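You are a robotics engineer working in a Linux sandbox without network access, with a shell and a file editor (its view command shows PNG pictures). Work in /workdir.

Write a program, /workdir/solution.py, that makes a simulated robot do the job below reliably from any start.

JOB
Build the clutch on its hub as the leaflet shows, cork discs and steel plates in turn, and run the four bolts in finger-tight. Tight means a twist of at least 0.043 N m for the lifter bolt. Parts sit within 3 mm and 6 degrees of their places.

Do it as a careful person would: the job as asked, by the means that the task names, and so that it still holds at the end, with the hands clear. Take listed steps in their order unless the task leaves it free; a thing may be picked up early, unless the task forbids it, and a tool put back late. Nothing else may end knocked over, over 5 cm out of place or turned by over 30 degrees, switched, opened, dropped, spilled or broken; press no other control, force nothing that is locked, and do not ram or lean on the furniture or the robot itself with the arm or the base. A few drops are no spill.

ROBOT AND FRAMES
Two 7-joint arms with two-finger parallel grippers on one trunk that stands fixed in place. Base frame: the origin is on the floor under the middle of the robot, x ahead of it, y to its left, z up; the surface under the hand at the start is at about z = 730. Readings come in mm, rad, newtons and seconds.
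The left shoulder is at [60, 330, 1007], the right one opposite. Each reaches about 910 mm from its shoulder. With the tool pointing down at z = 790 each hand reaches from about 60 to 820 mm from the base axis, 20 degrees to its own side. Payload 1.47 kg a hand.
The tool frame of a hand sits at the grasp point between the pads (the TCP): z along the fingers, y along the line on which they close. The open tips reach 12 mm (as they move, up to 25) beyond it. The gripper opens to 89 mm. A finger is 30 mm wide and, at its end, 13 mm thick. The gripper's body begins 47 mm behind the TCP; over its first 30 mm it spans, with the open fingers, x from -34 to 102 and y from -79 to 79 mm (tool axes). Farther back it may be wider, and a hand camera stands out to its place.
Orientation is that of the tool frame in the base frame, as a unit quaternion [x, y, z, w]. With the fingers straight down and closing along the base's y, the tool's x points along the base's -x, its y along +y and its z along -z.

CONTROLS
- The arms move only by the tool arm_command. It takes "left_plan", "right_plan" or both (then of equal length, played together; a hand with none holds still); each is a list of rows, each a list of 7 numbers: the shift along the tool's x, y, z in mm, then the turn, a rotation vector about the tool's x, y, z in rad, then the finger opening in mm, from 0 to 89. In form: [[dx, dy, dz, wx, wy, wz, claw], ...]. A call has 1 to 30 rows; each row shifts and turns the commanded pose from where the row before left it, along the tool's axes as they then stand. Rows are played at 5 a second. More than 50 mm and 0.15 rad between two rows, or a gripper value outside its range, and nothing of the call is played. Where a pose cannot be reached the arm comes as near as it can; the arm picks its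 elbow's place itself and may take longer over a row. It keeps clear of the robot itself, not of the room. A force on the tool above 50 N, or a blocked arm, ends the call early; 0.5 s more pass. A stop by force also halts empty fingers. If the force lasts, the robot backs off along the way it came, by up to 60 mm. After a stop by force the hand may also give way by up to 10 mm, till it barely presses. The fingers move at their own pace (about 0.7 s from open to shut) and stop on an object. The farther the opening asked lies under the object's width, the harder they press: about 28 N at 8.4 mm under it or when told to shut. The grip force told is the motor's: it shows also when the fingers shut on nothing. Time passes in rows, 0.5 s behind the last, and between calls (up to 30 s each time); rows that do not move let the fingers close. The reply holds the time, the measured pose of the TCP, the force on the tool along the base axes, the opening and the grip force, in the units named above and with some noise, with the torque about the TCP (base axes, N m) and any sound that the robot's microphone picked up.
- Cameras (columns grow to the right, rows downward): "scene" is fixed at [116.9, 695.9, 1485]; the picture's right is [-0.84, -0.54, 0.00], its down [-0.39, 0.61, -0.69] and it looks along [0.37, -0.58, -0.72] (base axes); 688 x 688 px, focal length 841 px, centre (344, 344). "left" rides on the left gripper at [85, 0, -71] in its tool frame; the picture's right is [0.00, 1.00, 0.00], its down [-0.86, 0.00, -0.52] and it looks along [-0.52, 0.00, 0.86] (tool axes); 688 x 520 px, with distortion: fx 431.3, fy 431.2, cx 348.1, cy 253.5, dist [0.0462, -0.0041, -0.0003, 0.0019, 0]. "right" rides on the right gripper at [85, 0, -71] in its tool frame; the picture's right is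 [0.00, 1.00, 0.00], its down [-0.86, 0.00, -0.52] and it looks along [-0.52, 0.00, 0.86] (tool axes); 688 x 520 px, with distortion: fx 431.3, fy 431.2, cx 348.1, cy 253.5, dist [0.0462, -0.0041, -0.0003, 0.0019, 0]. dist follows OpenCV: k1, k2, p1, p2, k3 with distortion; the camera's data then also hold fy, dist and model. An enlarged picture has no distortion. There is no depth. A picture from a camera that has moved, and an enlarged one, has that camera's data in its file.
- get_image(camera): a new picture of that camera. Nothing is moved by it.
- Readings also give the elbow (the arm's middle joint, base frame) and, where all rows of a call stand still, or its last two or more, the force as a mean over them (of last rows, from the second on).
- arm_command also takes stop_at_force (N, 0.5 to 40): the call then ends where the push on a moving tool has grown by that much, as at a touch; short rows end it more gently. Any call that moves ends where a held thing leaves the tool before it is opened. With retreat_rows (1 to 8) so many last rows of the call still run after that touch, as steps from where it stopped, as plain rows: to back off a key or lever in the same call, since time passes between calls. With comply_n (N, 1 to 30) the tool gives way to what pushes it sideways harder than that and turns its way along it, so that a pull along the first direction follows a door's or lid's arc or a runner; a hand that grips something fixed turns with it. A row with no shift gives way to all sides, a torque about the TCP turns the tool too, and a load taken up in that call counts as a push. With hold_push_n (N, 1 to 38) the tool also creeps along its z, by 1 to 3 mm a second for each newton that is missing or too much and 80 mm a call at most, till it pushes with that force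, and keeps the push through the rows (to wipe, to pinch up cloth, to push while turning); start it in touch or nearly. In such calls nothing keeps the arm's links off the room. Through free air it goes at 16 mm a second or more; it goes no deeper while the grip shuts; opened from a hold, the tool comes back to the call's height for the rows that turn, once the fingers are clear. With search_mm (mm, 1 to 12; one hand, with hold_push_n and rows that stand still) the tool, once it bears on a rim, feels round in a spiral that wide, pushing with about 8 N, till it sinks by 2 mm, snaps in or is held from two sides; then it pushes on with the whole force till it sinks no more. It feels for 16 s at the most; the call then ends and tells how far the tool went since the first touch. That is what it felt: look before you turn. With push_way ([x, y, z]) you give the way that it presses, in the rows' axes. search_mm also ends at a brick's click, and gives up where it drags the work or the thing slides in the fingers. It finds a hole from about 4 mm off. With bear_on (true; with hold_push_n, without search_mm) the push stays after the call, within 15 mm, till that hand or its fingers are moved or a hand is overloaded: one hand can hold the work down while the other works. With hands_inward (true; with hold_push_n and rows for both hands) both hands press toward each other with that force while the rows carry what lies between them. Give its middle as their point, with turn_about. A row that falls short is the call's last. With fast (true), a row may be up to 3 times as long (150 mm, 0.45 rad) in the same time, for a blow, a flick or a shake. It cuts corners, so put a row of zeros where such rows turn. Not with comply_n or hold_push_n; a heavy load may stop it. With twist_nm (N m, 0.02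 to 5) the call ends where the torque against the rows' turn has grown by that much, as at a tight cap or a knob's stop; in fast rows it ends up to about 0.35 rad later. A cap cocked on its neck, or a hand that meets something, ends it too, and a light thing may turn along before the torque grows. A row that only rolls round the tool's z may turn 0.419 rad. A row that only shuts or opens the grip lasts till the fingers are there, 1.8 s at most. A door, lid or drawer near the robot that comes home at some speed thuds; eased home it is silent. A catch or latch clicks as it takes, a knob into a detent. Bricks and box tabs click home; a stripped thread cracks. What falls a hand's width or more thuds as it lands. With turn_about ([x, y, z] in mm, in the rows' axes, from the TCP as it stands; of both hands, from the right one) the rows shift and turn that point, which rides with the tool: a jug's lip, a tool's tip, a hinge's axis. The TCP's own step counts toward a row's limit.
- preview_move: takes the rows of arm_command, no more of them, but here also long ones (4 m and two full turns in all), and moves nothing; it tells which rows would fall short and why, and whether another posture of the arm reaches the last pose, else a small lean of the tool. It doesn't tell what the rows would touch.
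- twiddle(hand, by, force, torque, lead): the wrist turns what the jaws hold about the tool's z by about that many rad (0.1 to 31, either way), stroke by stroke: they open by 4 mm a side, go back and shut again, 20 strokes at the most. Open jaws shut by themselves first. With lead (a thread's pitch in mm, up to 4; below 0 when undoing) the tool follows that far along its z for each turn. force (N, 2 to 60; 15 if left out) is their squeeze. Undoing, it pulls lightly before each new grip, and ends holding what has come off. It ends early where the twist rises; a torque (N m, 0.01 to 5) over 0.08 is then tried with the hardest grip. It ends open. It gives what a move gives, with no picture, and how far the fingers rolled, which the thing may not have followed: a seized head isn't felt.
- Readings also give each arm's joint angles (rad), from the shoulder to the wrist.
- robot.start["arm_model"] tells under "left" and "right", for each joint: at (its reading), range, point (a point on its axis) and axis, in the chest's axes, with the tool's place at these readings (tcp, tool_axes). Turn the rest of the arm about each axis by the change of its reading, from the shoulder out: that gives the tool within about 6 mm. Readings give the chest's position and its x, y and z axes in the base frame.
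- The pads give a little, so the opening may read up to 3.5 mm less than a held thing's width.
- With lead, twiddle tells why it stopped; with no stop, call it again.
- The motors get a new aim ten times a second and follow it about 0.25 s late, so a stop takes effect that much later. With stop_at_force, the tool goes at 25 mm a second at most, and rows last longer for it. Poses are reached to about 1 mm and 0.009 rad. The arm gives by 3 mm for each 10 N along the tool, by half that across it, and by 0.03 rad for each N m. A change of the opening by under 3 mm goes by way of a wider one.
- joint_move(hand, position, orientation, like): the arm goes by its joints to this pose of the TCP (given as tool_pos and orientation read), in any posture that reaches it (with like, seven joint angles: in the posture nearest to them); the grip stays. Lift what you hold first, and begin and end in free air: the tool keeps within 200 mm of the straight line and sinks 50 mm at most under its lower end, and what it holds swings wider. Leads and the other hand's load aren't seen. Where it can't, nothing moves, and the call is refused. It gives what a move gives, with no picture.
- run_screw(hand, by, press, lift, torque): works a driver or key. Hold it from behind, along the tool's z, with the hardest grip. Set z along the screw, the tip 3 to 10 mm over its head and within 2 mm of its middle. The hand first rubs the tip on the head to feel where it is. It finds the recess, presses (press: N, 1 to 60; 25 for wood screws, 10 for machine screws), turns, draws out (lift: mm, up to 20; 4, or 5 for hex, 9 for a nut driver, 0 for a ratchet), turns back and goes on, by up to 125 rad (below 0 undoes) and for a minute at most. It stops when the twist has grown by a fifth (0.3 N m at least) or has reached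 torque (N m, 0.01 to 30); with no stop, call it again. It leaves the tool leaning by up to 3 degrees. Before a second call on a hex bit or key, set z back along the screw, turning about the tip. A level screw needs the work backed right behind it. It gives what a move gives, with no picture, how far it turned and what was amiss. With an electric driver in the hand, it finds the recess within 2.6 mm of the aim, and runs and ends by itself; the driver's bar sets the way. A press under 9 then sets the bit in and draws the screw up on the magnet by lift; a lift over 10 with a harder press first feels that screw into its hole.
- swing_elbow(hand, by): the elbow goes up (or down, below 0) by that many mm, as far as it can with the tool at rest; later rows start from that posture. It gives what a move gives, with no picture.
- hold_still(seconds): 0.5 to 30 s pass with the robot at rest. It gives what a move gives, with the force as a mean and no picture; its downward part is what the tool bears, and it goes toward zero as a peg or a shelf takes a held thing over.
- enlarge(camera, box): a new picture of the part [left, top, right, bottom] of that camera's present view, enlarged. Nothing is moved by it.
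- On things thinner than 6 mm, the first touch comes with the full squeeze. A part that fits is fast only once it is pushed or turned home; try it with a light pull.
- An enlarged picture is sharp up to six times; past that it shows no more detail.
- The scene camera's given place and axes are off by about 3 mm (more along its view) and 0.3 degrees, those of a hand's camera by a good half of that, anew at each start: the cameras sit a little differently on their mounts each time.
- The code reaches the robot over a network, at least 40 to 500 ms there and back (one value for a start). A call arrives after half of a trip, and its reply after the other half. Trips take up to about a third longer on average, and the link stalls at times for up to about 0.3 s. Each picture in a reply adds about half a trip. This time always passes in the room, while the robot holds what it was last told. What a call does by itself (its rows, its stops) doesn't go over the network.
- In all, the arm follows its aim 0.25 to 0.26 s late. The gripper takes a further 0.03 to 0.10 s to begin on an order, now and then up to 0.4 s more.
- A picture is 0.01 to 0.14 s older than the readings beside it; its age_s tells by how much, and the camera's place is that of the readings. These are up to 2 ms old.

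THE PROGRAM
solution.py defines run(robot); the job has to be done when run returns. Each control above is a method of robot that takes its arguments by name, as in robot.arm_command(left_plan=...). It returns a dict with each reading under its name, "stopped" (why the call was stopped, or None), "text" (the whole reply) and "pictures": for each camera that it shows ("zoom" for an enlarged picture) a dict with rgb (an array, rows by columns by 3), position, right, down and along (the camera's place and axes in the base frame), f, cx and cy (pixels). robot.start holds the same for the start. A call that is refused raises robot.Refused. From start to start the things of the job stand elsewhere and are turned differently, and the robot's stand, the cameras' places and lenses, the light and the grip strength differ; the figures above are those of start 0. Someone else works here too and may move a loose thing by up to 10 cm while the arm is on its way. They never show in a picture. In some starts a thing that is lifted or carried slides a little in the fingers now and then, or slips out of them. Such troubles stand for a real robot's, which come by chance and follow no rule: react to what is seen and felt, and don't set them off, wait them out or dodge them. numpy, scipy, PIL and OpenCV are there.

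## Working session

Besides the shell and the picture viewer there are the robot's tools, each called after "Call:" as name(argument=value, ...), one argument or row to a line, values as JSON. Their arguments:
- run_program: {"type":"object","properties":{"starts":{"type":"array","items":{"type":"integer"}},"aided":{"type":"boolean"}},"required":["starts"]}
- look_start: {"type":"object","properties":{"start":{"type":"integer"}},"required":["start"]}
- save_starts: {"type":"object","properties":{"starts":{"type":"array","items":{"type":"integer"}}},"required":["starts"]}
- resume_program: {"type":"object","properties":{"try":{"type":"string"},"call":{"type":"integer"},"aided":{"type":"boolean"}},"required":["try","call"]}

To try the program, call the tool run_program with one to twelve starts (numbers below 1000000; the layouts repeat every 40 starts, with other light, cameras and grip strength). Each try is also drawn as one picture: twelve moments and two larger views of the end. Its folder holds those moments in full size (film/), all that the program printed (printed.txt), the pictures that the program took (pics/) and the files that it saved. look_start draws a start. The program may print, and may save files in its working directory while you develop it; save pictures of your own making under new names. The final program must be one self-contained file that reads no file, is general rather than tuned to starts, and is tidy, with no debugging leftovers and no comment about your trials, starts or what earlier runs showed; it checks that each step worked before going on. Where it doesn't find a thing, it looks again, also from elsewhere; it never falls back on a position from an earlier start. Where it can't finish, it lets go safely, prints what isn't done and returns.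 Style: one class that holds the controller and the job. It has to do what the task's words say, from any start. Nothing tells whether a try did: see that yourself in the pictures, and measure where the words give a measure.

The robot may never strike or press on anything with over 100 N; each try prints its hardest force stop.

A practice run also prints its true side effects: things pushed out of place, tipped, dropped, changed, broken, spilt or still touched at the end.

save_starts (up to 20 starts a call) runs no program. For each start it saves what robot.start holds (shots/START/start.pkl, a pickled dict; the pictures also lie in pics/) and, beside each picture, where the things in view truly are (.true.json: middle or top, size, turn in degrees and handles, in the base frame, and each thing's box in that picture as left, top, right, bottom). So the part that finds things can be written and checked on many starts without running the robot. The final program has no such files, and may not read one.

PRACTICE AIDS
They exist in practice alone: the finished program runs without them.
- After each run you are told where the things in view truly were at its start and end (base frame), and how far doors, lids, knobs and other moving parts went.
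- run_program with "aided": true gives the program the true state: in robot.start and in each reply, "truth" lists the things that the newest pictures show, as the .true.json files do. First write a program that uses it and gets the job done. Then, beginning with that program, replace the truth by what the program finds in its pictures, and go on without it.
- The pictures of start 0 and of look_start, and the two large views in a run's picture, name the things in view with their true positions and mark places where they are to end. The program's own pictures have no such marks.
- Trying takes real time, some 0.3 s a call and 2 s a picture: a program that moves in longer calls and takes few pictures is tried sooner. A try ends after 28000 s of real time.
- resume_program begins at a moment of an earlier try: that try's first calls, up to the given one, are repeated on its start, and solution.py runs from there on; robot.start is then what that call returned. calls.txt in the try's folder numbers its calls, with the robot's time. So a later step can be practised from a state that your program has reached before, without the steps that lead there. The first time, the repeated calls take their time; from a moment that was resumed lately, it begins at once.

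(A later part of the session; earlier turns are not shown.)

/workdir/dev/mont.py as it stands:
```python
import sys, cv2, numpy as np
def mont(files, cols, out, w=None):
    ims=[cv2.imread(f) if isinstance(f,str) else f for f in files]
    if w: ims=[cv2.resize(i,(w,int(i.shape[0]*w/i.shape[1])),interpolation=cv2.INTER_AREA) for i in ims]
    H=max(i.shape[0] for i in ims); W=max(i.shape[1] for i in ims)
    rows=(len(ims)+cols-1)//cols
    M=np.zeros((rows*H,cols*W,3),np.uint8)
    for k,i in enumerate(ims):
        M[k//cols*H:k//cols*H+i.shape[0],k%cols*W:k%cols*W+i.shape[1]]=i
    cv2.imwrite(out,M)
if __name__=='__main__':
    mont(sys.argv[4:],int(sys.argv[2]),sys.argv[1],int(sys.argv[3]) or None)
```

View /workdir/runs/055_start22/film.png

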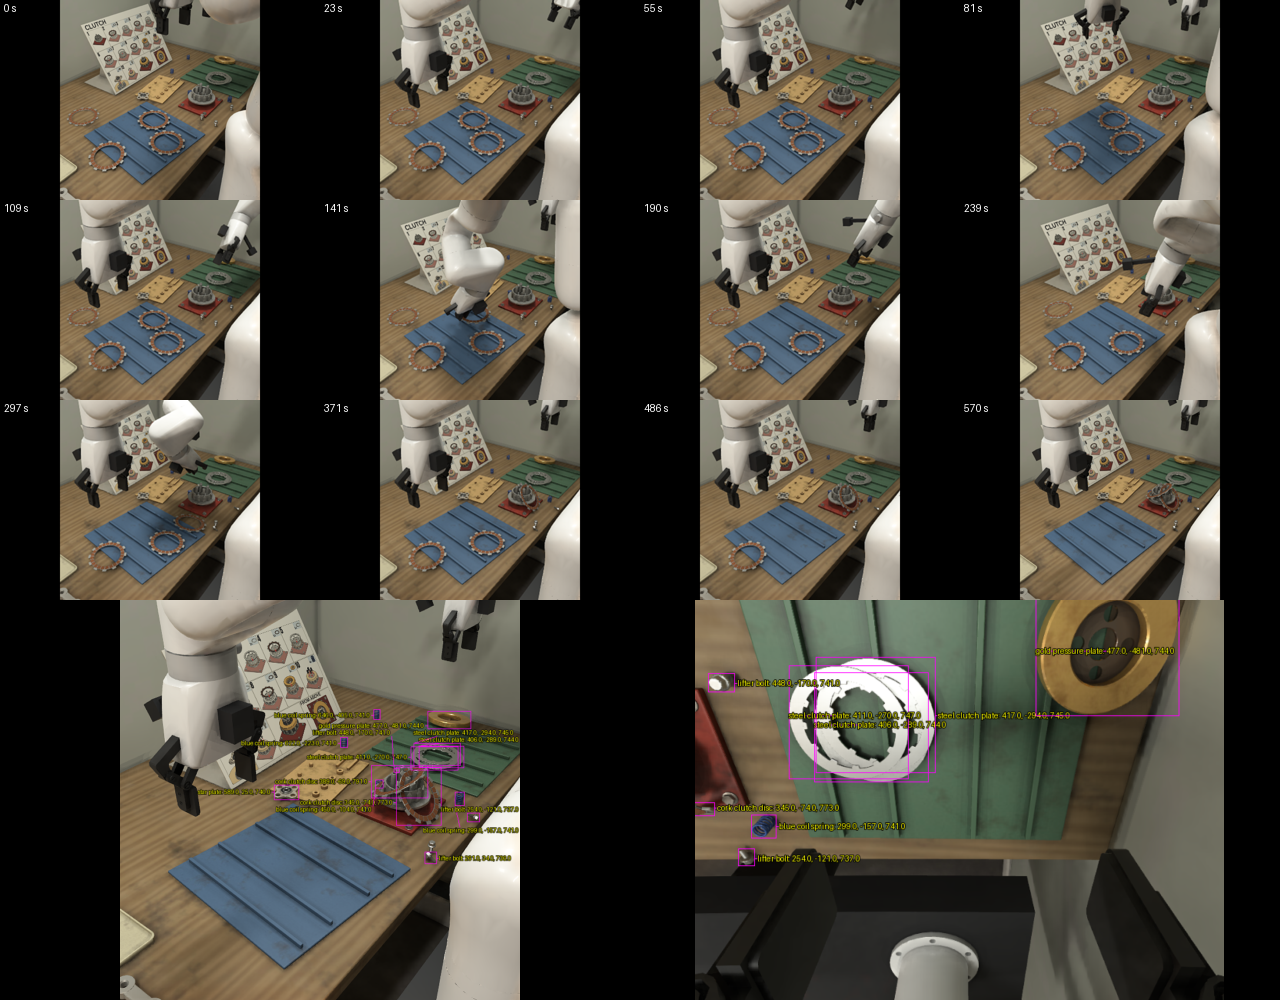

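```bash
cd /workdir && grep -v "hint\|peaks\|  again\|inspect" runs/055_start22/log.txt | sed -n '/STEP 0/,$p' | cut -c1-200 | head -120; sed -n '140,152p;220,226p' runs/055_start22/calls.txt | cut -c1-250
```

```text
[113/91] STEP 0 cork 118.9 cpu 43
[113/91] travel right 1 [ 430. -370.  960.] [ -6. -18.  -0. 137.   0.  62.  -6.]
[114/91] travel left 1 [400.67 128.37 903.56] [ 34. -20.   0. 154. -26.  29.  55.]
[120/96] grip left cork cost 4.2 room 28.8 at [462.77 174.42 743.98] below 3.7 width 16.9 z [ 0.49 -0.11 -0.87] of 169
[120/96] grip right cork cost 3.5 room 21.9 at [487.28  93.98 743.78] below 3.7 width 16.9 z [ 0.48  0.52 -0.71] of 135
[121/96] travel left 1 [461.92 174.57 785.27] [  14.   12.   -0.  139. -130.    0.  131.]
[125/98]   close in [ 0.34 -0.96  1.18] depth 2.5 of 3.7 aside 0.9 push 1.4
[126/98]   shut 15.9 12.3 [-0.8, 0.4, 3.3]
[128/99]   load sc 0.78 slid [-0.51  1.39 -0.59 -1.04  0.55  0.2 ] opening 15.9 12.5
[128/99] turns [(20.5, 51.8), (21.5, 53.3), (22.1, 52.8), (22.3, 52.3)]
[128/99] NO TRAVEL left [428.94 -74.56 833.9 ] [ 0.02 -0.49 -0.87] [ 0.01 -0.87  0.49]
[128/99] NO TRAVEL left [380.03 -25.97 834.7 ] [ 0.49  0.02 -0.87] [0.87 0.01 0.49]
[128/99] NO TRAVEL left [331.44 -74.88 834.2 ] [-0.02  0.49 -0.87] [-0.01  0.87  0.49]
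[128/99] NO TRAVEL left [ 380.35 -123.47  833.9 ] [-0.49 -0.02 -0.87] [-0.87 -0.01  0.49]
[129/99] travel left 1 [481.65 135.34 780.4 ] [  17.   16.   -0.  136. -109.    3.  112.]
[131/99] arm_command STOP stopped in row 7 (left hand): touch
[131/99] PARKED cork [469.66  88.05 741.69] tilt 0.1 yaw -13.9 sc 0.00
[133/99] travel left 1 [417.04  89.35 901.29] [ 37. -12.   0. 147. -28.  30.  60.]
[137/101] grip left cork cost 0.0 room 8.4 at [435.11  53.89 735.86] below 3.7 width 16.9 z [ 0.52 -0.34 -0.78] of 157
[137/101] grip right cork cost 0.0 room 14.2 at [434.14 121.08 749.95] below 3.7 width 16.9 z [ 0.51  0.64 -0.58] of 147
[137/101] travel left 1 [430. 330. 960.] [  0. -19.   0. 137.  -0.  62.   0.]
[139/101] travel right 2 [428.53 108.11 788.55] [ 49.  38.   0. 137.  -3. -50.   9.]
[144/103]   close in [ 0.62 -0.09  0.32] depth 3.4 of 3.7 aside 0.5 push -0.3
[145/103]   shut 16.1 10.9 [0.5, 0.5, 0.5]
[147/104]   load sc 0.82 slid [-0.32  0.97  0.1  -0.34  0.17 -0.2 ] opening 16.1 11.1
[147/104] turns [(22.3, 52.8), (22.5, 52.8), (23.4, 53.3), (23.9, 53.8)]
[147/104] travel right 4 [429.04 -68.5  832.84] [ 50.  33.  -0.  99. -28.  85. 151.]
[149/104] joint_move STOP stopped (right hand): the held thing left the tool
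[149/104] NO TRAVEL right [429.04 -68.5  832.84] [ 0.01 -0.7  -0.71] [-0.   -0.71  0.7 ]
[149/104] travel right 1 [373.97 -25.87 832.84] [ 54.   2.   0. 147. -89.  34. 134.]
[150/104] SOUND thud, thud
[153/104] travel right 1 [329.18 -74.19 941.23] [ 51. -27.  -0. 152. -25.  44.  68.]
[157/106]   hub hub [379.59 -74.49 739.1 ] tilt 0.1 yaw 0.2 sc 0.82
[160/109] GONE bolt [ 270.49 -109.36  729.4 ] tilt 0.8 yaw 12.6 sc 0.57
[162/111] GONE bolt [326.83   8.59 729.88] tilt 0.6 yaw -7.6 sc 0.67
[164/113] NEW bolt [299.32  26.36 753.38] tilt 179.4 yaw 176.9 sc 0.70
[165/114] NEW bolt [ 265.47 -120.02  742.26] tilt 99.2 yaw 60.0 sc 0.68
[165/114] travel right 1 [ 430. -370.  960.] [ -6. -18.  -0. 137.   0.  62.  -6.]
[166/114] travel left 1 [301.12 168.92 901.93] [ 48. -37.  -0. 163. -28.  52.  95.]
[170/117] grip left cork cost 4.6 room 22.1 at [394.6  181.18 743.63] below 3.7 width 16.9 z [ 0.18  0.68 -0.71] of 152
[170/117] grip right cork cost 4.0 room 21.3 at [381.63 227.96 743.23] below 3.7 width 16.9 z [-0.51  0.49 -0.71] of 136
[170/117] travel left 1 [430. 330. 960.] [  0. -19.   0. 137.  -0.  62.   0.]
[172/117] NO TRAVEL right [386.42 223.67 783.83] [-0.51  0.49 -0.71] [-0.5  0.5  0.7]
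[172/117] travel left 1 [413.24 369.95 896.8 ] [-12. -27.  -0. 161.  28.  33. -63.]
[175/119] grip left cork cost 1.0 room 26.9 at [501.91 324.99 741.35] below 3.7 width 16.9 z [ 0.18  0.33 -0.93] of 168
[175/119] grip right cork cost 0.0 room 21.3 at [409.03 338.03 741.25] below 3.7 width 16.9 z [-0.1  0.6 -0.8] of 50
[175/119] travel left 1 [430. 330. 960.] [  0. -19.   0. 137.  -0.  62.   0.]
[177/119] NO TRAVEL right [410.6  337.19 782.31] [-0.1  0.6 -0.8] [-0.07  0.79  0.6 ]
[177/119] travel left 1 [635.22 282.44 889.06] [  3.  14.  -0. 119.  21.  28. -44.]
[180/121] grip left cork cost 7.0 room 12.6 at [677.07 206.31 731.96] below 1.5 width 16.9 z [ 0.7  -0.06 -0.71] of 61
[180/121] grip right cork cost 7.6 room 12.4 at [632.5  258.53 732.26] below 1.5 width 16.9 z [ 0.05  0.71 -0.71] of 8
[180/121] travel left 1 [430. 330. 960.] [  0. -19.   0. 137.  -0.  62.   0.]
[182/121] travel right 2 [632.26 251.9  775.03] [ 40.  73.  -0.  47.  54.  39. -82.]
[186/122] travel right 2 [ 430. -370.  960.] [ -6. -18.  -0. 137.   0.  62.  -6.]
[188/122] travel left 1 [301.38 168.16 901.67] [ 48. -36.  -0. 163. -28.  52.  95.]
[192/125] grip left cork cost 4.6 room 21.9 at [394.33 182.22 743.94] below 3.7 width 16.9 z [-0.18 -0.69 -0.7 ] of 152
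[192/125] grip right cork cost 4.0 room 22.0 at [359.64 241.48 743.89] below 3.7 width 16.9 z [ 0.68 -0.18 -0.71] of 136
[192/125] travel left 1 [430. 330. 960.] [  0. -19.   0. 137.  -0.  62.   0.]
[194/125] NO TRAVEL right [353.42 243.31 784.48] [ 0.68 -0.18 -0.71] [ 0.69 -0.18  0.7 ]
[194/125] travel left 1 [412.29 371.26 897.62] [-12. -27.  -0. 161.  28.  33. -64.]
[197/127] grip left cork cost 1.4 room 26.1 at [502.39 324.78 740.59] below 3.7 width 16.9 z [ 0.18  0.33 -0.93] of 168
[197/127] grip right cork cost 1.1 room 9.4 at [428.46 382.1  733.92] below 3.7 width 16.9 z [ 0.55  0.32 -0.77] of 50
[197/127] travel left 1 [430. 330. 960.] [  0. -19.   0. 137.  -0.  62.   0.]
[199/127] NO TRAVEL right [423.93 383.83 774.74] [ 0.55  0.32 -0.77] [0.58 0.52 0.63]
[199/127] travel left 1 [635.98 282.14 890.04] [  3.  14.  -0. 119.  21.  28. -44.]
[202/129] GONE cork [680.88 254.71 730.44] tilt 0.4 yaw -4.5 sc 0.77
[203/130] NEW cork [670.19 191.28 730.61] tilt 0.5 yaw -10.7 sc 0.87
[203/130] travel left 1 [ 635.98  282.14 1030.04] [  2.   5.   0. 108.  14.  49. -36.]
[208/134] travel left 1 [625.09 217.94 891.14] [ 10.  14.  -0. 121.  17.  26. -34.]
[212/137] grip left cork cost 6.6 room 12.9 at [678.45 238.57 732.36] below 1.5 width 16.9 z [ 0.69 -0.13 -0.71] of 58
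[212/137] grip right cork cost 6.7 room 12.7 at [621.71 199.91 732.56] below 1.5 width 16.9 z [ 0.13  0.7  -0.71] of 22
[212/137] travel left 1 [430. 330. 960.] [  0. -19.   0. 137.  -0.  62.   0.]
[214/137] travel right 2 [620.68 193.3  775.32] [ 39.  58.   0.  73.  68.  30. -95.]
[220/139]   close in [-0.06  1.37 -1.2 ] depth 2.7 of 1.5 aside 0.3 push 2.8
[221/139]   shut 16.0 11.9 [0.1, -0.5, 4.3]
[223/140]   load sc 0.78 slid [ 0.21  0.18  0.69 -0.12  0.58 -0.33] opening 16.0 11.4
[223/140] turns [(21.7, 52.3), (22.3, 52.3), (22.6, 52.3), (22.6, 53.3)]
[223/140] travel right 2 [331.18 -80.59 833.2 ] [  27.   -9.   -0.  159.   83.   39. -135.]
[224/140] joint_move STOP stopped (right hand): the held thing left the tool
[224/140] SOUND thud
[224/140] NO TRAVEL right [331.18 -80.59 833.2 ] [-0.    0.7  -0.71] [-0.    0.71  0.7 ]
[224/140] travel right 3 [429.08 -68.81 833.2 ] [ 49.  33.  -0.  99. -27.  86. 151.]
[230/140] travel right 1 [336.22 -48.73 941.23] [ 56. -14.   0. 138. -27.  57. 101.]
[234/142]   hub hub [379.84 -75.15 739.23] tilt 0.1 yaw 0.1 sc 0.82
[239/147] GONE bolt [299.32  26.36 753.38] tilt 179.4 yaw 176.9 sc 0.70
[241/149] NEW cork [346.52  60.46 737.34] tilt 7.2 yaw -0.3 sc 0.73
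[242/150] NEW bolt [252.23  34.8  734.89] tilt 72.0 yaw -54.6 sc 0.58
[242/150] travel right 1 [ 430. -370.  960.] [ -6. -18.  -0. 137.   0.  62.  -6.]
[243/150] travel left 1 [347.79 112.89 896.93] [ 29. -22.  -0. 155.  31.  40. -84.]
[251/157] grip left cork cost 0.8 room 14.6 at [387.77  37.63 735.79] below 3.7 width 16.9 z [-0.34 -0.51 -0.79] of 121
[251/157] grip right cork cost 0.1 room 10.2 at [303.71  85.96 740.92] below 3.7 width 16.9 z [ 0.37  0.7  -0.61] of 111
[251/157] travel left 1 [430. 330. 960.] [  0. -19.   0. 137.  -0.  62.   0.]
[253/157] travel right 2 [299.72  74.83 780.29] [ 57.  34.  -0. 155.  -5. -61.   3.]
[258/159]   close in [0.4  0.13 0.24] depth 3.5 of 3.7 aside 0.3 push -1.1
[259/159]   shut 16.0 12.7 [0.2, -0.2, 0.2]
[261/160]   load sc 0.71 slid [-0.39  0.73  0.13 -0.05  0.04  0.5 ] opening 16.0 12.7
[261/160] turns [(22.3, 52.8), (22.5, 52.8), (24.0, 53.8), (24.5, 54.3)]
[261/160] travel right 4 [429.45 -68.22 832.2 ] [ 49.  33.  -0.  99. -27.  86. 150.]
[262/160] REFUSED it found no way there; nothing moved
[265/160] joint_move STOP stopped (right hand): the held thing left the tool
[265/160] NO TRAVEL right [429.45 -68.22 832.2 ] [-0.   -0.7  -0.71] [ 0.02 -0.71  0.7 ]
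[265/160] travel right 2 [373.58 -25.39 832.2 ] [ 55.   2.   0. 147. -88.  35. 132.]
[270/160] travel right 1 [329.09 -74.21 941.23] [ 51. -27.  -0. 152. -25.  44.  68.]
[274/162]   hub hub [379.92 -75.19 739.09] tilt 0.1 yaw 0.3 sc 0.77
[281/169] travel right 1 [ 430. -370.  960.] [ -6. -18.  -0. 137.   0.  62.  -6.]
[282/169] travel left 1 [301.14 170.01 902.77] [ 47. -37.  -0. 163. -28.  52.  94.]
[286/172] grip left cork cost 4.3 room 22.9 at [383.06 159.77 744.78] below 3.7 width 16.9 z [-0.5  -0.51 -0.7 ] of 150
[286/172] grip right cork cost 3.9 room 23.0 at [336.25 146.89 744.92] below 3.7 width 16.9 z [ 0.68 -0.18 -0.71] of 136
[286/172] travel left 1 [430. 330. 960.] [  0. -19.   0. 137.  -0.  62.   0.]
[288/172] travel right 2 [329.91 148.69 785.5 ] [ 75.  34.  -0. 109. -59.  56. 132.]
[293/174]   close in [-0.1   0.61  1.24] depth 2.5 of 3.7 aside 0.6 push 3.1
[294/174]   shut 16.4 10.8 [-0.3, 0.4, 0.8]
[296/175]   load sc 0.82 slid [-1.5  -1.11 -0.55  0.52  0.16 -1.79] opening 16.2 11.0
[296/175] turns [(21.9, 51.8), (22.0, 52.3), (22.3, 53.3), (23.9, 53.3)]
[296/175] travel right 4 [429.5  -81.36 832.73] [  20.    6.    0.  142.   75.   43. -132.]
[298/175] joint_move STOP stopped (right hand): the held thing left the tool
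[298/175] SOUND thud
[298/175] JOINTS DIFFER [ 58.   1.   1. 126. -21.  49.  80.] asked [ 53.  -1.  -0. 120.   0.  61.  53.] [344.6, 57.0, 922.4] [88.3, -281.0, 1298.4]
[298/175] NO TRAVEL right [429.5  -81.36 832.73] [ 0.01  0.71 -0.71] [0.03 0.71 0.7 ]
[298/175] travel right 2 [ 373.5  -124.2   832.73] [  41.  -11.    0.  161. -103.   29.  138.]
140 164.0 s joint_move
141 165.2 s joint_move
142 165.5 s enlarge
143 167.4 s arm_command
144 167.7 s enlarge
145 169.2 s arm_command
146 171.1 s arm_command
147 171.4 s enlarge
148 173.6 s joint_move
149 177.0 s joint_move
150 179.8 s joint_move
151 181.5 s arm_command
152 182.9 s arm_command
220 281.9 s enlarge
221 283.6 s arm_command
222 286.3 s arm_command
223 286.5 s enlarge
224 289.6 s joint_move
225 294.3 s joint_move
226 297.3 s joint_move
```

```bash
cd /workdir && grep -v "hint\|peaks\|  again\|travel " runs/055_start9/log.txt | sed -n '/LOOSE/,$p' | cut -c1-200 | head -170
```

```text
[109/89] LOOSE [502.22  63.6  739.59] bolt [502.19  63.61 729.39] tilt 0.2 yaw -0.4 sc 0.57
[109/89] LOOSE [336.56   3.07 740.24] bolt [336.54   3.09 730.04] tilt 0.2 yaw 9.8 sc 0.56
[109/89] LOOSE [684.98 244.05 740.49] bolt [684.98 244.16 730.29] tilt 0.6 yaw -18.9 sc 0.52
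[109/89] LOOSE [375.6  -29.94 748.2 ] bolt [375.76 -29.91 738.  ] tilt 0.9 yaw -13.0 sc 0.73
[109/89] LOOSE [525.98 -99.48 744.51] cork [525.99 -99.48 743.01] tilt 0.2 yaw 1.5 sc 0.76
[109/89] LOOSE [433.56 156.57 744.89] cork [433.56 156.59 743.39] tilt 0.6 yaw 0.5 sc 0.81
[109/89] LOOSE [435.49 302.42 745.4 ] cork [435.5  302.42 743.9 ] tilt 0.1 yaw -14.0 sc 0.69
[109/89] LOOSE [513.31 403.08 735.65] cork [513.32 402.98 734.16] tilt 4.0 yaw 6.5 sc 0.72
[109/89] LOOSE [ 413.43 -247.88  749.78] gold [ 413.57 -247.66  743.58] tilt 2.4 yaw -42.5 sc 0.80
[109/89] LOOSE [506.64  14.9  738.28] spring [495.64  14.84 738.27] tilt 90.0 yaw -89.7 sc 0.56
[109/89] LOOSE [703.63  28.24 742.72] spring [703.7   28.05 731.72] tilt 1.1 yaw -74.8 sc 0.71
[109/89] LOOSE [410.04  11.34 752.33] spring [409.93  11.51 741.33] tilt 1.1 yaw -60.1 sc 0.69
[109/89] LOOSE [450.95   7.45 750.57] spring [450.95   7.64 739.57] tilt 1.0 yaw 134.9 sc 0.74
[109/89] LOOSE [ 552.65 -446.13  740.53] star [ 552.59 -445.39  736.6 ] tilt 10.7 yaw 33.2 sc 0.76
[109/89] LOOSE [ 392.36 -123.44  740.12] steel [ 392.35 -123.35  739.12] tilt 5.1 yaw 13.0 sc 0.88
[109/89] LOOSE [ 456.64 -203.5   742.82] steel [ 456.64 -203.5   741.82] tilt 0.1 yaw 3.3 sc 0.84
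[109/89] LOOSE [ 584.2  -410.89  741.35] steel [ 584.2  -410.68  740.37] tilt 11.6 yaw 0.8 sc 0.67
[109/89] STEP 0 cork 130.9 cpu 48
[110/89] inspect right [525.98 -99.48 744.51] 250.0 (90, 75, 62)
[112/91]   hub hub [430.89 -24.49 739.53] tilt 0.3 yaw -0.0 sc 0.77
[116/95] grip right cork cost 3.7 room 9.0 at [567.93 -74.35 745.01] below 3.7 width 16.9 z [ 0.37 -0.61 -0.71] of 117
[116/95] grip left cork cost 3.5 room 23.2 at [ 568.77 -122.9   744.99] below 3.7 width 16.9 z [-0.34 -0.62 -0.71] of 65
[122/97]   close in [-0.24  0.37  0.49] depth 3.2 of 3.7 aside 0.0 push -0.2
[123/97]   shut 16.0 12.7 [0.5, -0.6, 0.4]
[125/98]   load sc 0.75 slid [-3.13  0.4   0.41  0.96 -0.28  3.46] opening 16.0 12.6
[125/98] turns [(20.7, 52.3), (21.0, 52.3), (22.2, 53.8), (22.9, 53.8)]
[125/98] NO TRAVEL right [480.71 -18.02 831.81] [-0.02 -0.71 -0.7 ] [ 0.06 -0.7   0.71]
[130/99]   load sc 0.74 slid [-0.92 -0.26  0.02  0.36 -0.09  1.25] opening 16.0 12.5
[130/99]   miss [ 0.44 -0.24 -0.73  1.05  0.28 -0.52] hub [-0.73 -0.    0.42] sc 0.76 F [-0.7, -0.4, 0.4]
[135/100] RESULT cork [429.55 -24.86 765.7 ] tilt 0.0 yaw 59.7 sc 0.70 [ 0.07  0.15 26.49] for [ 0.   0.  25.8] hub 0.69
[135/100] STEP 1 steel 172.9 cpu 54
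[136/100] inspect right [ 393.2  -121.73  739.31] 250.0 (90, 75, 62)
[138/102]   hub hub [430.   -25.48 738.53] tilt 0.2 yaw 0.0 sc 0.73
[142/106] grip right gold cost 0.7 room 5.4 at [ 446.82 -225.55  754.  ] below 4.0 width 23.7 z [ 0.28 -0.4  -0.87] of 77
[148/108]   close in [ 0.02 -0.09 -0.87] depth 4.9 of 4.0 aside 0.1 push 0.1
[149/108]   shut 23.2 27.7 [0.2, 0.0, -0.5]
[151/109]   load sc 0.75 slid [ 1.17  0.16  1.27  0.92 -0.33 -1.63] opening 23.2 28.2
[154/109] arm_command STOP stopped in row 6 (right hand): touch
[154/109] PARKED gold [ 597.75 -136.31  742.2 ] tilt 0.2 yaw -40.5 sc 0.00
[158/109] inspect right [ 456.29 -202.15  743.32] 250.0 (90, 75, 62)
[162/113] grip right steel cost 4.3 room 26.8 at [ 470.14 -246.48  743.12] below 3.2 width 11.0 z [ 0.47  0.16 -0.87] of 168
[162/113] grip left steel cost 3.9 room 20.6 at [ 470.14 -246.48  743.12] below 3.2 width 11.0 z [ 0.67  0.22 -0.71] of 110
[163/113] NO TRAVEL right [ 469.59 -246.78  784.78] [ 0.47  0.16 -0.87] [0.82 0.27 0.5 ]
[165/113] inspect right [ 393.19 -122.53  739.62] 250.0 (90, 75, 62)
[167/115]   hub hub [429.72 -26.05 739.62] tilt 0.2 yaw 0.0 sc 0.72
[169/117] grip right steel cost 4.4 room 12.6 at [ 499.24 -188.93  743.25] below 3.2 width 11.0 z [ 0.22 -0.67 -0.71] of 168
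[169/117] grip left steel cost 4.0 room 27.0 at [ 500.55 -212.5   743.18] below 3.2 width 11.0 z [-0.1  -0.49 -0.87] of 110
[175/119]   close in [0.88 0.25 2.5 ] depth 0.7 of 3.2 aside 0.9 push 3.7
[178/119] inspect right [ 455.84 -202.74  743.68] 250.0 (90, 75, 62)
[182/123] grip right steel cost 4.4 room 21.0 at [ 499.01 -188.53  743.33] below 3.2 width 11.0 z [-0.22  0.67 -0.71] of 168
[182/123] grip left steel cost 4.0 room 27.2 at [ 500.37 -212.1   743.47] below 3.2 width 11.0 z [-0.1  -0.49 -0.86] of 110
[188/125]   close in [0.86 0.7  2.22] depth 1.0 of 3.2 aside 1.0 push 6.7
[191/125] inspect right [ 392.7  -122.54  739.6 ] 250.0 (90, 75, 62)
[194/128] grip right steel cost 4.5 room 14.6 at [ 500.93 -211.94  743.41] below 3.2 width 11.0 z [-0.14 -0.69 -0.71] of 166
[194/128] grip left steel cost 4.0 room 27.1 at [ 500.93 -211.94  743.41] below 3.2 width 11.0 z [-0.1  -0.49 -0.87] of 110
[200/130]   close in [0.65 0.21 0.69] depth 2.5 of 3.2 aside 0.6 push 0.5
[201/130]   shut 10.9 15.9 [-0.7, 0.1, -0.1]
[203/131]   load sc 0.81 slid [ 0.2  -0.72  0.44  0.18  0.18 -0.35] opening 10.9 14.9
[203/131] turns [(20.2, 51.8), (22.0, 51.8), (22.4, 52.8), (22.5, 51.8)]
[208/132]   load sc 0.82 slid [-0.8   0.12 -0.08 -0.02 -0.35  1.13] opening 10.9 15.4
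[208/132]   miss [ 0.61  0.18 -0.65  0.98  0.2  -0.67] hub [-1.35 -0.68  0.68] sc 0.78 F [0.0, -0.3, 1.2]
[213/133] RESULT steel [429.44 -24.85 767.29] tilt 0.2 yaw 89.9 sc 0.77 [ 0.    0.45 27.79] for [ 0.    0.   28.02] hub 0.67
[213/133] STEP 2 cork 294.1 cpu 78
[215/133] inspect left [433.56 156.57 744.89] 250.0 (90, 75, 62)
[218/136] grip left cork cost 3.9 room 22.8 at [410.43 113.25 744.66] below 3.7 width 16.9 z [ 0.61 -0.35 -0.71] of 168
[218/136] grip right cork cost 3.0 room 23.0 at [392.32 179.48 744.95] below 3.7 width 16.9 z [ 0.35  0.62 -0.7 ] of 131
[224/138]   close in [-0.12 -0.8   0.83] depth 2.9 of 3.7 aside 0.8 push 1.3
[225/138]   shut 15.9 13.4 [0.0, 0.6, 2.8]
[227/139]   load sc 0.76 slid [-0.45 -0.41  0.2   0.64 -0.53  0.42] opening 15.9 14.0
[227/139] turns [(20.7, 51.8), (21.0, 51.8), (21.8, 52.8), (21.9, 52.3)]
[229/139] joint_move STOP stopped (left hand): the held thing left the tool
[229/139] JOINTS DIFFER [ 19. -12.   3. 159.   9.   6.  -5.] asked [ -0. -19.   0. 137.  -0.  62.  -0.] [457.6, 180.3, 878.3] [48.1, 329.4, 1304.7]
[229/139] NO TRAVEL left [390.9    5.76 833.38] [-0.37 -0.62 -0.69] [-0.35 -0.6   0.72]
[236/139] inspect right [430.35 -24.83 738.  ] 300 (90, 75, 62)
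[238/141]   hub hub [430.27 -25.11 739.41] tilt 0.1 yaw -0.0 sc 0.80
[245/145] inspect left [436.94 301.14 744.71] 250.0 (90, 75, 62)
[249/149] NEW cork [454.39 216.33 744.98] tilt 3.2 yaw -4.8 sc 0.77
[249/149] grip left cork cost 1.7 room 24.7 at [498.35 236.84 747.44] below 3.7 width 16.9 z [ 0.21 -0.4  -0.89] of 156
[249/149] grip right cork cost 1.1 room 21.1 at [498.35 236.84 747.44] below 3.7 width 16.9 z [-0.3   0.68 -0.67] of 103
[254/151]   close in [-0.53  0.94  0.06] depth 3.7 of 3.7 aside 0.1 push 0.6
[255/151]   shut 16.9 14.4 [0.1, -0.3, -0.4]
[257/152]   load sc 0.74 slid [-2.79  0.47 -1.1  -1.83  0.51  2.79] opening 16.3 13.9
[257/152] turns [(21.7, 53.8), (22.8, 53.8), (23.2, 53.8), (24.4, 53.8)]
[262/153]   load sc 0.72 slid [-0.25  0.02 -0.1   0.24 -0.02  0.46] opening 16.3 14.1
[262/153]   miss [ 0.34  1.24 -0.31  0.06 -0.35 -0.22] hub [-0.12 -0.67  0.43] sc 0.72 F [-0.7, -0.8, -0.8]
[264/154]   load sc 0.73 slid [-0.01 -0.01 -0.01 -0.01 -0.22  0.09] opening 16.3 14.0
[264/154]   miss [-0.26 -0.02 -0.97  0.42  0.2  -0.28] hub [-0.14 -0.67  0.47] sc 0.71 F [-0.1, -0.1, -0.7]
[269/155] RESULT cork [428.58 -24.83 770.43] tilt 1.4 yaw -30.6 sc 0.69 [-0.69  0.58 30.76] for [ 0.    0.   30.24] hub 0.73
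[269/155] STEP 3 steel 379.1 cpu 88
[271/155] inspect right [ 393.31 -122.85  739.79] 250.0 (90, 75, 62)
[273/157] grip right steel cost 1.6 room 12.1 at [ 347.88 -121.61  740.62] below 3.2 width 11.0 z [-0.03 -0.42 -0.91] of 101
[273/157] grip left steel cost 0.9 room 12.0 at [354.71 -99.09 742.48] below 3.2 width 11.0 z [ 0.36  0.66 -0.66] of 89
[279/159]   close in [-0.35 -0.94  0.47] depth 2.7 of 3.2 aside 0.3 push 0.6
[280/159]   shut 11.1 15.7 [0.0, -0.2, -0.1]
[284/160]   load sc 0.83 slid [-0.07  0.3   0.14  0.12  0.09 -0.08] opening 11.1 15.8
[284/160] turns [(21.2, 52.8), (21.5, 53.3), (21.7, 52.8), (23.1, 52.8)]
[289/161]   load sc 0.86 slid [-0.07  0.04  0.06  0.04  0.15 -0.08] opening 11.1 15.5
[289/161]   miss [-0.22  0.2  -0.07 -0.02  0.08  0.1 ] hub [-0.59 -0.71  0.12] sc 0.75 F [-0.1, 0.4, -0.3]
[294/162] RESULT steel [429.49 -25.91 771.15] tilt 0.3 yaw 30.0 sc 0.75 [-0.88 -0.17 32.39] for [ 0.    0.   32.46] hub 0.66
[294/162] STEP 4 cork 424.1 cpu 94
[296/162] inspect left [436.08 301.48 745.  ] 250.0 (90, 75, 62)
[299/165] grip left cork cost 4.5 room 22.5 at [483.37 289.75 744.36] below 3.7 width 16.9 z [ 0.17  0.69 -0.7 ] of 168
[299/165] grip right cork cost 3.7 room 22.2 at [482.97 314.87 744.44] below 3.7 width 16.9 z [-0.19  0.68 -0.71] of 82
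[305/167]   close in [-0.18 -0.63  0.23] depth 3.5 of 3.7 aside 0.0 push 0.6
[306/167]   shut 16.1 13.7 [0.1, 0.0, -0.7]
[308/168]   load sc 0.73 slid [-2.73 -0.34 -0.67  0.89  0.   -3.42] opening 15.8 13.3
[308/168] turns [(22.1, 53.3), (22.3, 53.8), (24.5, 53.8), (24.8, 53.8)]
[313/169]   load sc 0.74 slid [-1.16  0.1   0.12 -0.55  0.29 -1.36] opening 15.8 12.6
[313/169]   miss [-0.25 -0.3  -0.99 -1.37 -0.22  0.58] hub [-0.04  0.16  0.26] sc 0.75 F [0.0, 0.0, -0.6]
[318/170] RESULT cork [429.21 -25.08 774.34] tilt 1.0 yaw -89.6 sc 0.68 [-0.95 -0.12 34.88] for [ 0.    0.   34.68] hub 0.73
[318/170] STEP 5 steel 464.5 cpu 99
[320/170] inspect right [ 584.2  -410.89  741.35] 250.0 (90, 75, 62)
[326/176] NO SHOVE star [ 552.73 -445.01  735.06] tilt 10.7 yaw 33.2 sc 0.76
[327/176] inspect right [ 584.59 -410.35  740.28] 250.0 (90, 75, 62)
[333/182] NO SHOVE star [ 553.59 -444.82  735.14] tilt 10.5 yaw 33.2 sc 0.76
[334/182] inspect right [ 585.39 -410.14  740.45] 250.0 (90, 75, 62)
[340/188] NO SHOVE star [ 553.7  -444.51  735.52] tilt 10.5 yaw 33.3 sc 0.76
[341/188] inspect right [ 585.47 -409.8   741.03] 250.0 (90, 75, 62)
[345/192] NO SHOVE star [ 554.37 -444.43  735.11] tilt 10.5 yaw 33.3 sc 0.76
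[346/192] inspect right [ 586.14 -409.75  740.56] 250.0 (90, 75, 62)
[352/198] NO SHOVE star [ 554.56 -444.45  734.84] tilt 10.6 yaw 33.2 sc 0.76
[353/198] inspect right [ 586.33 -409.79  740.14] 250.0 (90, 75, 62)
[359/204] NO SHOVE star [ 554.58 -445.25  735.08] tilt 10.6 yaw 33.3 sc 0.76
[360/204] inspect right [ 586.34 -410.52  740.43] 250.0 (90, 75, 62)
[365/209] NO SHOVE star [ 553.83 -444.43  735.41] tilt 10.6 yaw 33.2 sc 0.76
[366/209] inspect right [ 585.59 -409.76  740.71] 250.0 (90, 75, 62)
[372/215] NO SHOVE star [ 553.51 -444.5   734.86] tilt 10.6 yaw 33.3 sc 0.76
[373/215] inspect right [ 585.23 -409.84  740.12] 250.0 (90, 75, 62)
[378/220] NO SHOVE star [ 553.61 -445.21  734.61] tilt 10.6 yaw 33.2 sc 0.76
[379/220] inspect right [ 585.32 -410.51  739.88] 250.0 (90, 75, 62)
[384/225] NO SHOVE star [ 553.14 -444.9   734.95] tilt 10.5 yaw 33.3 sc 0.76
[385/225] inspect right [ 584.87 -410.21  740.32] 250.0 (90, 75, 62)
[390/230] NO SHOVE star [ 553.   -444.69  735.24] tilt 10.5 yaw 33.3 sc 0.76
[391/230] inspect right [ 584.75 -410.06  740.6 ] 250.0 (90, 75, 62)
[396/235] NO SHOVE star [ 552.96 -444.62  735.43] tilt 10.5 yaw 33.3 sc 0.76
[397/235] inspect right [ 584.68 -409.97  740.69] 250.0 (90, 75, 62)
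[402/240] NO SHOVE star [ 552.97 -444.6   735.4 ] tilt 10.6 yaw 33.3 sc 0.76
[403/240] inspect right [ 584.72 -409.93  740.77] 250.0 (90, 75, 62)
[409/246] NO SHOVE star [ 553.17 -445.08  735.22] tilt 10.6 yaw 33.3 sc 0.76
```

```bash
cd /workdir && cat src/d_hand.py dev/fake.py dev/truth.py dev/lib.py dev/ed.py; ls shots | tr '\n' ' '; ls -la --time-style=full-iso runs/055_start*/ | grep -v "^total" | head -50
```

```text
# ------------------------------------------------------------- hand and arm

CAMERA_WAY = unit([-0.5175, 0, 0.8557])
MOUNT = (np.array([85.0, 0, -71]), np.array([[0, 1, 0], np.cross(CAMERA_WAY, [0, 1, 0]), CAMERA_WAY]).T)
FRAME = np.array([688, 520])
LENS_FOCAL, LENS_CENTRE = 431.3, np.array([348.1, 253.5])
WIDE_OPEN = 89.0


def tip_reach(opening):
    """How far the finger tips stand beyond the tool's origin."""
    return np.sqrt(52.7 ** 2 - (opening / 2 - 9.5) ** 2) - 27.3


def hand_boxes(opening, shut=None):
    """Boxes (low corner, high corner) that the hand fills as it shuts; in its tool frame, fingers first."""
    shut = opening if shut is None else shut
    half, tip = opening / 2, max(tip_reach(opening), tip_reach(shut))
    finger = [((-15.5, shut / 2, tip - 57), (15.5, half + 9.5, tip)),
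              ((-15.5, shut / 2, tip - 57), (15.5, half + 12.8, tip - 4)),
              ((-16, half, -95), (16, 44 + 0.82 * half, tip - 35 - half / 2))]
    mirrored = [((x0, -y1, z0), (x1, -y0, z1)) for (x0, y0, z0), (x1, y1, z1) in finger]
    body = [((-38, -52, -160), (38, 52, -46)), ((30, -16, -102), (109, 16, -60)),
            ((-58, -25, -122), (-30, 25, -80)), ((-48, -48, -290), (48, 48, -160))]
    return np.array([box for pair in zip(finger, mirrored) for box in pair] + body, float)


def box_corners(boxes):
    return np.stack([boxes[..., corner, [0, 1, 2]] for corner in product((0, 1), repeat=3)], -2)


def finger_outline(opening):
    """Places and tangents of the fingers' outline as the hand camera sees it."""
    half, tip = opening / 2, tip_reach(opening)
    rows = []
    for side in (-1, 1):
        rows += [(x, side * half, tip - 1.2, 1, 0, 0) for x in np.arange(-10, 10.1, 1.5)]
        rows += [(-15, side * half, tip - z, 0, 0, 1) for z in np.arange(6, 26, 1.5)]
        rows += [(16, side * (half + 6.8), tip - z, 0, 0, 1) for z in np.arange(5, 17, 1.5)]
        rows += [(15.03, side * (half + y), tip - 1.38, 0, 1, 0) for y in np.arange(3, 6.1, 0.4)]
    rows = np.array(rows)
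    return rows[:, :3], rows[:, 3:]


def mount_from_fingers(views, opening):
    """The pose of a hand camera in its tool frame that puts the fingers where these views show them."""
    points, tangents = finger_outline(opening)
    shift = np.zeros(3)
    for search in (2.5, 0.5, 0):
        found = []
        for view in views:
            view.pose = (MOUNT[0] + shift, MOUNT[1])
            seen = in_sight(view, points)
            pixels, normals, slopes = edge_frames(view, points[seen], tangents[seen], 0)
            found.append((view, pixels, normals, -slopes[:, :3]))
        slopes = np.vstack([item[3] for item in found])
        if search:
            reach = 9 * search * norm(slopes).max() / 3
            profiles = [edge_profiles(*item[:3], reach, reach / 40) for item in found]
            offsets, worth = profiles[0][0], np.minimum(np.vstack([p[1] for p in profiles]), 1)
            trials = np.random.default_rng(0).normal(size=(20000, 3)) * search
            columns = np.rint((trials @ slopes.T - offsets[0]) / (reach / 40)).astype(int)
            scores = worth[np.arange(len(worth)), np.clip(columns, 0, len(offsets) - 1)].mean(1)
            shift = shift + trials[scores.argmax()]
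        else:
            offsets, trust = np.hstack([nearest_edges(*item[:3], 4.0) for item in found])
            shift = shift + np.linalg.lstsq(slopes * trust[:, None], offsets * trust, rcond=None)[0]
    return MOUNT[0] + shift, MOUNT[1]


def arm_chain(model, angles):
    """Points and axes of the joints, and the tool's pose, for these joint angles."""
    origin, axes = model.chest, np.eye(3)
    points, ways = [], []
    for way, point, angle in zip(model.axes, model.points, angles - model.at):
        points.append(axes @ point + origin)
        ways.append(axes @ way)
        step = turn(way * angle)
        origin, axes = origin + axes @ (point - step @ point), axes @ step
    return np.array(points), np.array(ways), compose((origin, axes), model.tool)


def arm_angles(model, pose, lean=0.0):
    """Joint angles for a tool pose with the elbow up and leaning inward by so many mm, or None."""
    wrist = pose[0] - 247 * pose[1][:, 2] - model.shoulder
    if norm(wrist) > 720:
        return None
    bearing = heading(wrist)
    inward = spoke(bearing + 90) * model.side
    angles = np.array([model.side * np.radians(bearing), 0.2, 0, 1.7, 0, 1.5, 0])
    left = arm_chain(model, angles)[2][1].T @ pose[1]
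    angles[6] = model.side * np.arctan2(left[1, 0] - left[0, 1], left[0, 0] + left[1, 1])
    for leaning in (False, True) if lean else (False,):
        for _ in range(30):
            points, ways, tool = arm_chain(model, angles)
            if leaning:
                row = np.r_[np.cross(ways[:3], points[3] - points[:3]) @ inward, 0, 0, 0, 0]
                off = lean - (points[3] - model.shoulder) @ inward
            else:
                row, off = np.eye(7)[2] * 200, -200 * angles[2]
            miss = np.r_[pose[0] - tool[0], 200 * turn_of(pose[1] @ tool[1].T), off]
            if norm(miss) < 0.05:
                break
            slopes = np.vstack([np.cross(ways, tool[0] - points).T, 200 * ways.T, row])
            step = np.linalg.solve(slopes.T @ slopes + 9 * np.eye(7), slopes.T @ miss)
            angles = angles + step * min(1, 0.4 / abs(step).max())
    angles[6] = wrap(angles[6], 2 * np.pi)
    inside = (angles > model.limits[:, 0] + 0.1) & (angles < model.limits[:, 1] - 0.1)
    return angles if norm(miss[:6]) < 0.3 and inside.all() and angles[3] > 0.6 else None


def forearm_edge(points, ways):
    """The least y of the right forearm, whose motor stands out sideways at the elbow."""
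    along = unit(points[4] - points[3])
    return min((points[3] - 120 * ways[3])[1] - 32, (points[3] + 100 * along - 100 * ways[3])[1] - 45)
from lib import *
def fake(start=0):
    S=pickle.load(open(f'/workdir/shots/{start}/start.pkl','rb')); S['arm_model']=pickle.load(open('/workdir/runs/007_start0/arm.pkl','rb')); c=Clutch(Record(start=S,Refused=ValueError))
    def swing_to(hand,pose,angles):
        c.aim[hand]=pose; c.state[hand+'_joint angles']=angles; c.state[hand+'_tool_pos']=pose[0]; c.state[hand+'_orientation']=Rotation.from_matrix(pose[1]).as_quat(); return True
    def set_claw(hand,o,rows=1): c.state[hand+'_opening']=o; c.claw[hand]=o
    c.swing_to=swing_to; c.set_claw=set_claw; c.calibrate=lambda h:0
    return c
def restore(run,call=None):
    c=fake(); d0=None
    with open(glob.glob(f'/workdir/runs/{run}*/states.pk')[0] if not os.path.exists(f'/workdir/runs/{run}') else f'/workdir/runs/{run}/states.pk','rb') as f:
        while 1:
            try: n,d=pickle.load(f)
            except EOFError: break
            if call is None or n<=call: d0=d
    c.__dict__.update(pickle.loads(d0))
    for h in HANDS:
        q=c.__dict__.get('_q',{}).get(h); q=c.posture(h,c.aim[h]) if q is None else q
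        c.swing_to(h,c.aim[h],q); c.state[h+'_opening']=c.load[h].width if c.load[h] else c.claw[h]
    return c
import json
def truth(s):
    T={}
    for c in ['scene','left','right']:
        for t in json.load(open(f'/workdir/shots/{s}/pics/000_{c}.true.json'))['things']:
            T[(t['name'],tuple(t['centre']))]=t
    return list(T.values())
import glob,pickle,sys,os,time,json
sys.path.insert(0,'/workdir/dev')
from mont import mont
_src=''.join(open(_f).read() for _f in sorted(glob.glob('/workdir/src/*.py'))); open('/tmp/all_src.py','w').write(_src); exec(compile(_src,'/tmp/all_src.py','exec'),globals())
np.set_printoptions(precision=2,suppress=True,linewidth=200)
def oldviews(run,tag):
    L=pickle.load(open(f'/workdir/runs/{run}/log.pkl','rb'))
    return [make_view(l['pics']['zoom']) for l in L if l['name']=='enlarge' and l['tag']==tag]
def draw(view,things,im=None,sc=1,col=(0,255,0),covers=()):
    im=cv2.resize(view.rgb[...,::-1].copy(),None,fx=sc,fy=sc,interpolation=cv2.INTER_CUBIC) if im is None else im
    for t in things:
        P,T=outline(view,t.kind,t.pose,covers)
        for u in (project(view,P)+.5)*sc-.5: cv2.circle(im,(int(u[0]*16),int(u[1]*16)),14,col,-1,cv2.LINE_AA,4)
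    return im
def desc(t): return '%s %s tilt %.1f yaw %.1f sc %.2f'%(t.kind,t.pose[0],degrees_between(t.pose[1][:,2],UP),heading(t.pose[1][:,0]),getattr(t,'score',0))
def pklviews(run,tag=None):
    out=[]
    for c in pickle.load(open(f'/workdir/runs/{run}/views.pkl','rb')):
        if tag is None or c['tag']==tag:
            c['rgb']=cv2.imdecode(c['png'],1)[...,::-1]; v=make_view(c); v.raw=c; out.append(v)
    return out
def runviews(run,idx=None):
    out={}; f=open(glob.glob(f'/workdir/runs/{run}*/views.pk')[0] if not os.path.exists(f'/workdir/runs/{run}') else f'/workdir/runs/{run}/views.pk','rb')
    while 1:
        try: d=pickle.load(f)
        except EOFError: break
        if idx is not None and d['n'][1] not in idx: continue
        rgb=np.ascontiguousarray(cv2.imdecode(d.pop('png'),1)[...,::-1]); v=Record(rgb=rgb,blurred={},free=np.ones(rgb.shape[:2],np.uint8),**d)
        for block in hand_boxes(min(v.opening,89))[:6]:
            c=project(v,to_world(v.tool,box_corners(block+[[-.5],[.5]]))); cv2.fillConvexPoly(v.free,cv2.convexHull(np.rint(c).astype(np.int32)),0)
        out[d['n'][1]]=v
    return out
def show(run,idx,cols=4,w=480,out='/workdir/view/a.png'):
    V=runviews(run,idx); ims=[]
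    for i,v in V.items():
        im=v.rgb[...,::-1].copy(); cv2.putText(im,'%d (%d)'%(i,v.n[0]),(8,30),0,1,(0,255,255),2); ims.append(im)
    mont(ims,cols,out,w)
def log(*a): print(*a)
def sub(p,a,b,n=1):
    p=p if '/' in p else [f for f in __import__('glob').glob('/workdir/src/*.py') if f.split('/')[-1].startswith(p)][0]
    s=open(p).read(); assert a in s,(p,a); assert n==0 or s.count(a)==1,('many',a); open(p,'w').write(s.replace(a,b))
def cut(p,a,b,new):
    p=p if '/' in p else [f for f in __import__('glob').glob('/workdir/src/*.py') if f.split('/')[-1].startswith(p)][0]
    s=open(p).read(); i=s.index(a); j=s.index(b,i) if b else len(s); open(p,'w').write(s[:i]+new+s[j:])
0 1 10 11 12 13 14 15 16 17 18 19 2 20 21 22 23 24 25 26 27 28 29 3 30 31 32 33 34 35 36 37 38 39 4 5 6 7 8 9 runs/055_start0/:
drwxr-xr-x  4 agent agent      4096 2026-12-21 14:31:10.118394829 +0000 .
drwxr-xr-x 76 agent agent      4096 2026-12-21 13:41:26.338528827 +0000 ..
-rw-r--r--  1 agent agent     20390 1970-01-01 00:00:00.000000000 +0000 calls.txt
drwxr-xr-x  2 agent agent      4096 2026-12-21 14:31:10.022394833 +0000 film
-rw-r--r--  1 agent agent   1176255 1970-01-01 00:00:00.000000000 +0000 film.png
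-rw-r--r--  1 agent agent     76680 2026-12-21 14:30:00.270397965 +0000 log.txt
drwxr-xr-x  2 agent agent     36864 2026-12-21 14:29:58.737153604 +0000 pics
-rw-r--r--  1 agent agent        57 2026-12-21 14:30:04.290900285 +0000 printed.txt
-rw-r--r--  1 agent agent    100195 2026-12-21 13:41:26.343012531 +0000 solution.py
-rw-r--r--  1 agent agent 482542298 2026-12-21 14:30:00.270397965 +0000 states.pk
-rw-r--r--  1 agent agent  54420767 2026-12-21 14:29:58.750398034 +0000 views.pk

runs/055_start22/:
drwxr-xr-x  4 agent agent      4096 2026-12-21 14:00:55.130476338 +0000 .
drwxr-xr-x 76 agent agent      4096 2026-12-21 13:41:26.338528827 +0000 ..
-rw-r--r--  1 agent agent      8591 1970-01-01 00:00:00.000000000 +0000 calls.txt
drwxr-xr-x  2 agent agent      4096 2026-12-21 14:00:55.090476339 +0000 film
-rw-r--r--  1 agent agent   1233942 1970-01-01 00:00:00.000000000 +0000 film.png
-rw-r--r--  1 agent agent     43105 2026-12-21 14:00:01.106478764 +0000 log.txt
drwxr-xr-x  2 agent agent     20480 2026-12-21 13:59:58.073072255 +0000 pics
-rw-r--r--  1 agent agent       205 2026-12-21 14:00:09.233078520 +0000 printed.txt
-rw-r--r--  1 agent agent    100195 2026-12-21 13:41:26.010528841 +0000 solution.py
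-rw-r--r--  1 agent agent 184190642 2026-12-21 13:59:33.818479989 +0000 states.pk
-rw-r--r--  1 agent agent  26946087 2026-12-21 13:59:58.102478899 +0000 views.pk

runs/055_start9/:
drwxr-xr-x  4 agent agent      4096 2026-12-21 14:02:03.958473247 +0000 .
drwxr-xr-x 76 agent agent      4096 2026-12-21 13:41:26.338528827 +0000 ..
-rw-r--r--  1 agent agent      8575 1970-01-01 00:00:00.000000000 +0000 calls.txt
drwxr-xr-x  2 agent agent      4096 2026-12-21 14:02:03.918473248 +0000 film
-rw-r--r--  1 agent agent   1162225 1970-01-01 00:00:00.000000000 +0000 film.png
-rw-r--r--  1 agent agent     40142 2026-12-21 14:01:33.634474608 +0000 log.txt
drwxr-xr-x  2 agent agent     20480 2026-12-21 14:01:30.762036561 +0000 pics
-rw-r--r--  1 agent agent       146 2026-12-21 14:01:38.245176173 +0000 printed.txt
-rw-r--r--  1 agent agent    100195 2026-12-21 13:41:26.187088350 +0000 solution.py
-rw-r--r--  1 agent agent 150403724 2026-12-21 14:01:09.798475679 +0000 states.pk
-rw-r--r--  1 agent agent  29332455 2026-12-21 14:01:30.774474737 +0000 views.pk
```

```bash
cd /workdir && grep "STEP\|MISFIT\|NO TRAV\|STOP\|JOINTS\|REFUSED\|GONE" runs/055_start0/log.txt | cut -c1-160; grep -c . runs/055_start0/calls.txt; awk '{print $4}' runs/055_start0/calls.txt | sort | uniq -c; cat runs/055_start0/printed.txt | tail -3
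```

```text
[108/88] STEP 0 cork 90.9 cpu 45
[137/98] STEP 1 steel 129.8 cpu 50
[162/106] STEP 2 cork 161.9 cpu 55
[180/115] REFUSED it found no way there; nothing moved
[191/117] STEP 3 steel 197.0 cpu 61
[218/128] STEP 4 cork 239.4 cpu 73
[232/133] REFUSED it found no way there; nothing moved
[247/137] STEP 5 steel 276.5 cpu 78
[285/151] STEP 6 cork 330.4 cpu 90
[310/159] STEP 7 gold 360.6 cpu 94
[315/162] GONE star [ 417.73 -260.38  739.59] tilt 7.6 yaw -16.3 sc 0.56
[337/169] STEP 8 spring 397.2 cpu 101
[368/182] STEP 9 spring 433.9 cpu 107
[396/193] MISFIT [0.73 9.57 4.4  0.  ]
[429/212] arm_command STOP stopped in row 12 (right hand): touch
[434/213] STEP 10 spring 505.4 cpu 121
[459/223] MISFIT [1.74 2.94 2.64 0.  ]
[494/242] STEP 11 spring 573.6 cpu 139
[516/249] STEP 12 star 602.8 cpu 143
[548/262] STEP 13 bolt 636.9 cpu 147
[573/272] arm_command STOP stopped in row 8 (right hand): touch
[604/285] arm_command STOP stopped in row 7 (right hand): the torque grew by the amount asked
[608/286] arm_command STOP stopped in row 5 (right hand): the torque grew by the amount asked
[612/287] arm_command STOP stopped in row 4 (right hand): the torque grew by the amount asked
[616/288] STEP 14 bolt 778.3 cpu 155
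[616/288] NO TRAVEL right [ 430. -318.  960.] [ 0.  0. -1.] [ 1. -0.  0.]
[617/288] NO TRAVEL right [ 430. -318.  960.] [ 0.  0. -1.] [ 1. -0.  0.]
[620/290] NO TRAVEL right [ 430. -318.  960.] [ 0.  0. -1.] [ 1. -0.  0.]
[621/290] NO TRAVEL right [ 430. -318.  960.] [ 0.  0. -1.] [ 1. -0.  0.]
[622/290] REFUSED it found no way there; nothing moved
[623/290] REFUSED it found no way there; nothing moved
[623/290] REFUSED it found no way there; nothing moved
[624/290] REFUSED it found no way there; nothing moved
[624/290] NO TRAVEL left [334.67  50.86 787.86] [ 0.21  0.15 -0.97] [0.76 0.6  0.26]
[625/290] NO TRAVEL right [673.99 -71.13 896.86] [ 0.33 -0.19 -0.93] [ 0.8  -0.46  0.38]
[625/290] NO TRAVEL right [666.93 -96.31 896.86] [ 0.38  0.   -0.93] [ 0.93 -0.    0.38]
[625/290] NO TRAVEL right [ 673.42 -121.65  896.86] [ 0.33  0.19 -0.93] [0.8  0.46 0.38]
[625/290] NO TRAVEL right [692.69 -52.84 896.86] [ 0.19 -0.33 -0.93] [ 0.46 -0.8   0.38]
[625/290] NO TRAVEL right [ 430. -318.  960.] [ 0.  0. -1.] [ 1. -0.  0.]
[652/299] arm_command STOP stopped in row 8 (right hand): touch
[683/312] arm_command STOP stopped in row 6 (right hand): the torque grew by the amount asked
[687/313] arm_command STOP stopped in row 4 (right hand): the torque grew by the amount asked
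[691/314] arm_command STOP stopped in row 5 (right hand): the torque grew by the amount asked
[695/315] arm_command STOP stopped in row 5 (right hand): the torque grew by the amount asked
[699/316] STEP 15 bolt 950.1 cpu 171
[729/327] arm_command STOP stopped in row 8 (right hand): touch
[780/350] arm_command STOP stopped in row 4 (right hand): the torque grew by the amount asked
[784/351] arm_command STOP stopped in row 4 (right hand): the torque grew by the amount asked
[788/352] STEP 16 bolt 1173.2 cpu 184
[793/354] GONE bolt [332.51  49.38 728.87] tilt 0.2 yaw 8.1 sc 0.64
[803/362] GONE bolt [403.34 105.23 734.66] tilt 77.6 yaw -139.5 sc 0.50
[869/387] arm_command STOP stopped in row 8 (left hand): touch
[918/408] arm_command STOP stopped in row 11 (left hand): the torque grew by the amount asked
[922/409] arm_command STOP stopped in row 4 (left hand): the torque grew by the amount asked
927
    331 arm_command
    410 enlarge
    186 joint_move
The clutch is built and its four bolts are finger-tight.
```

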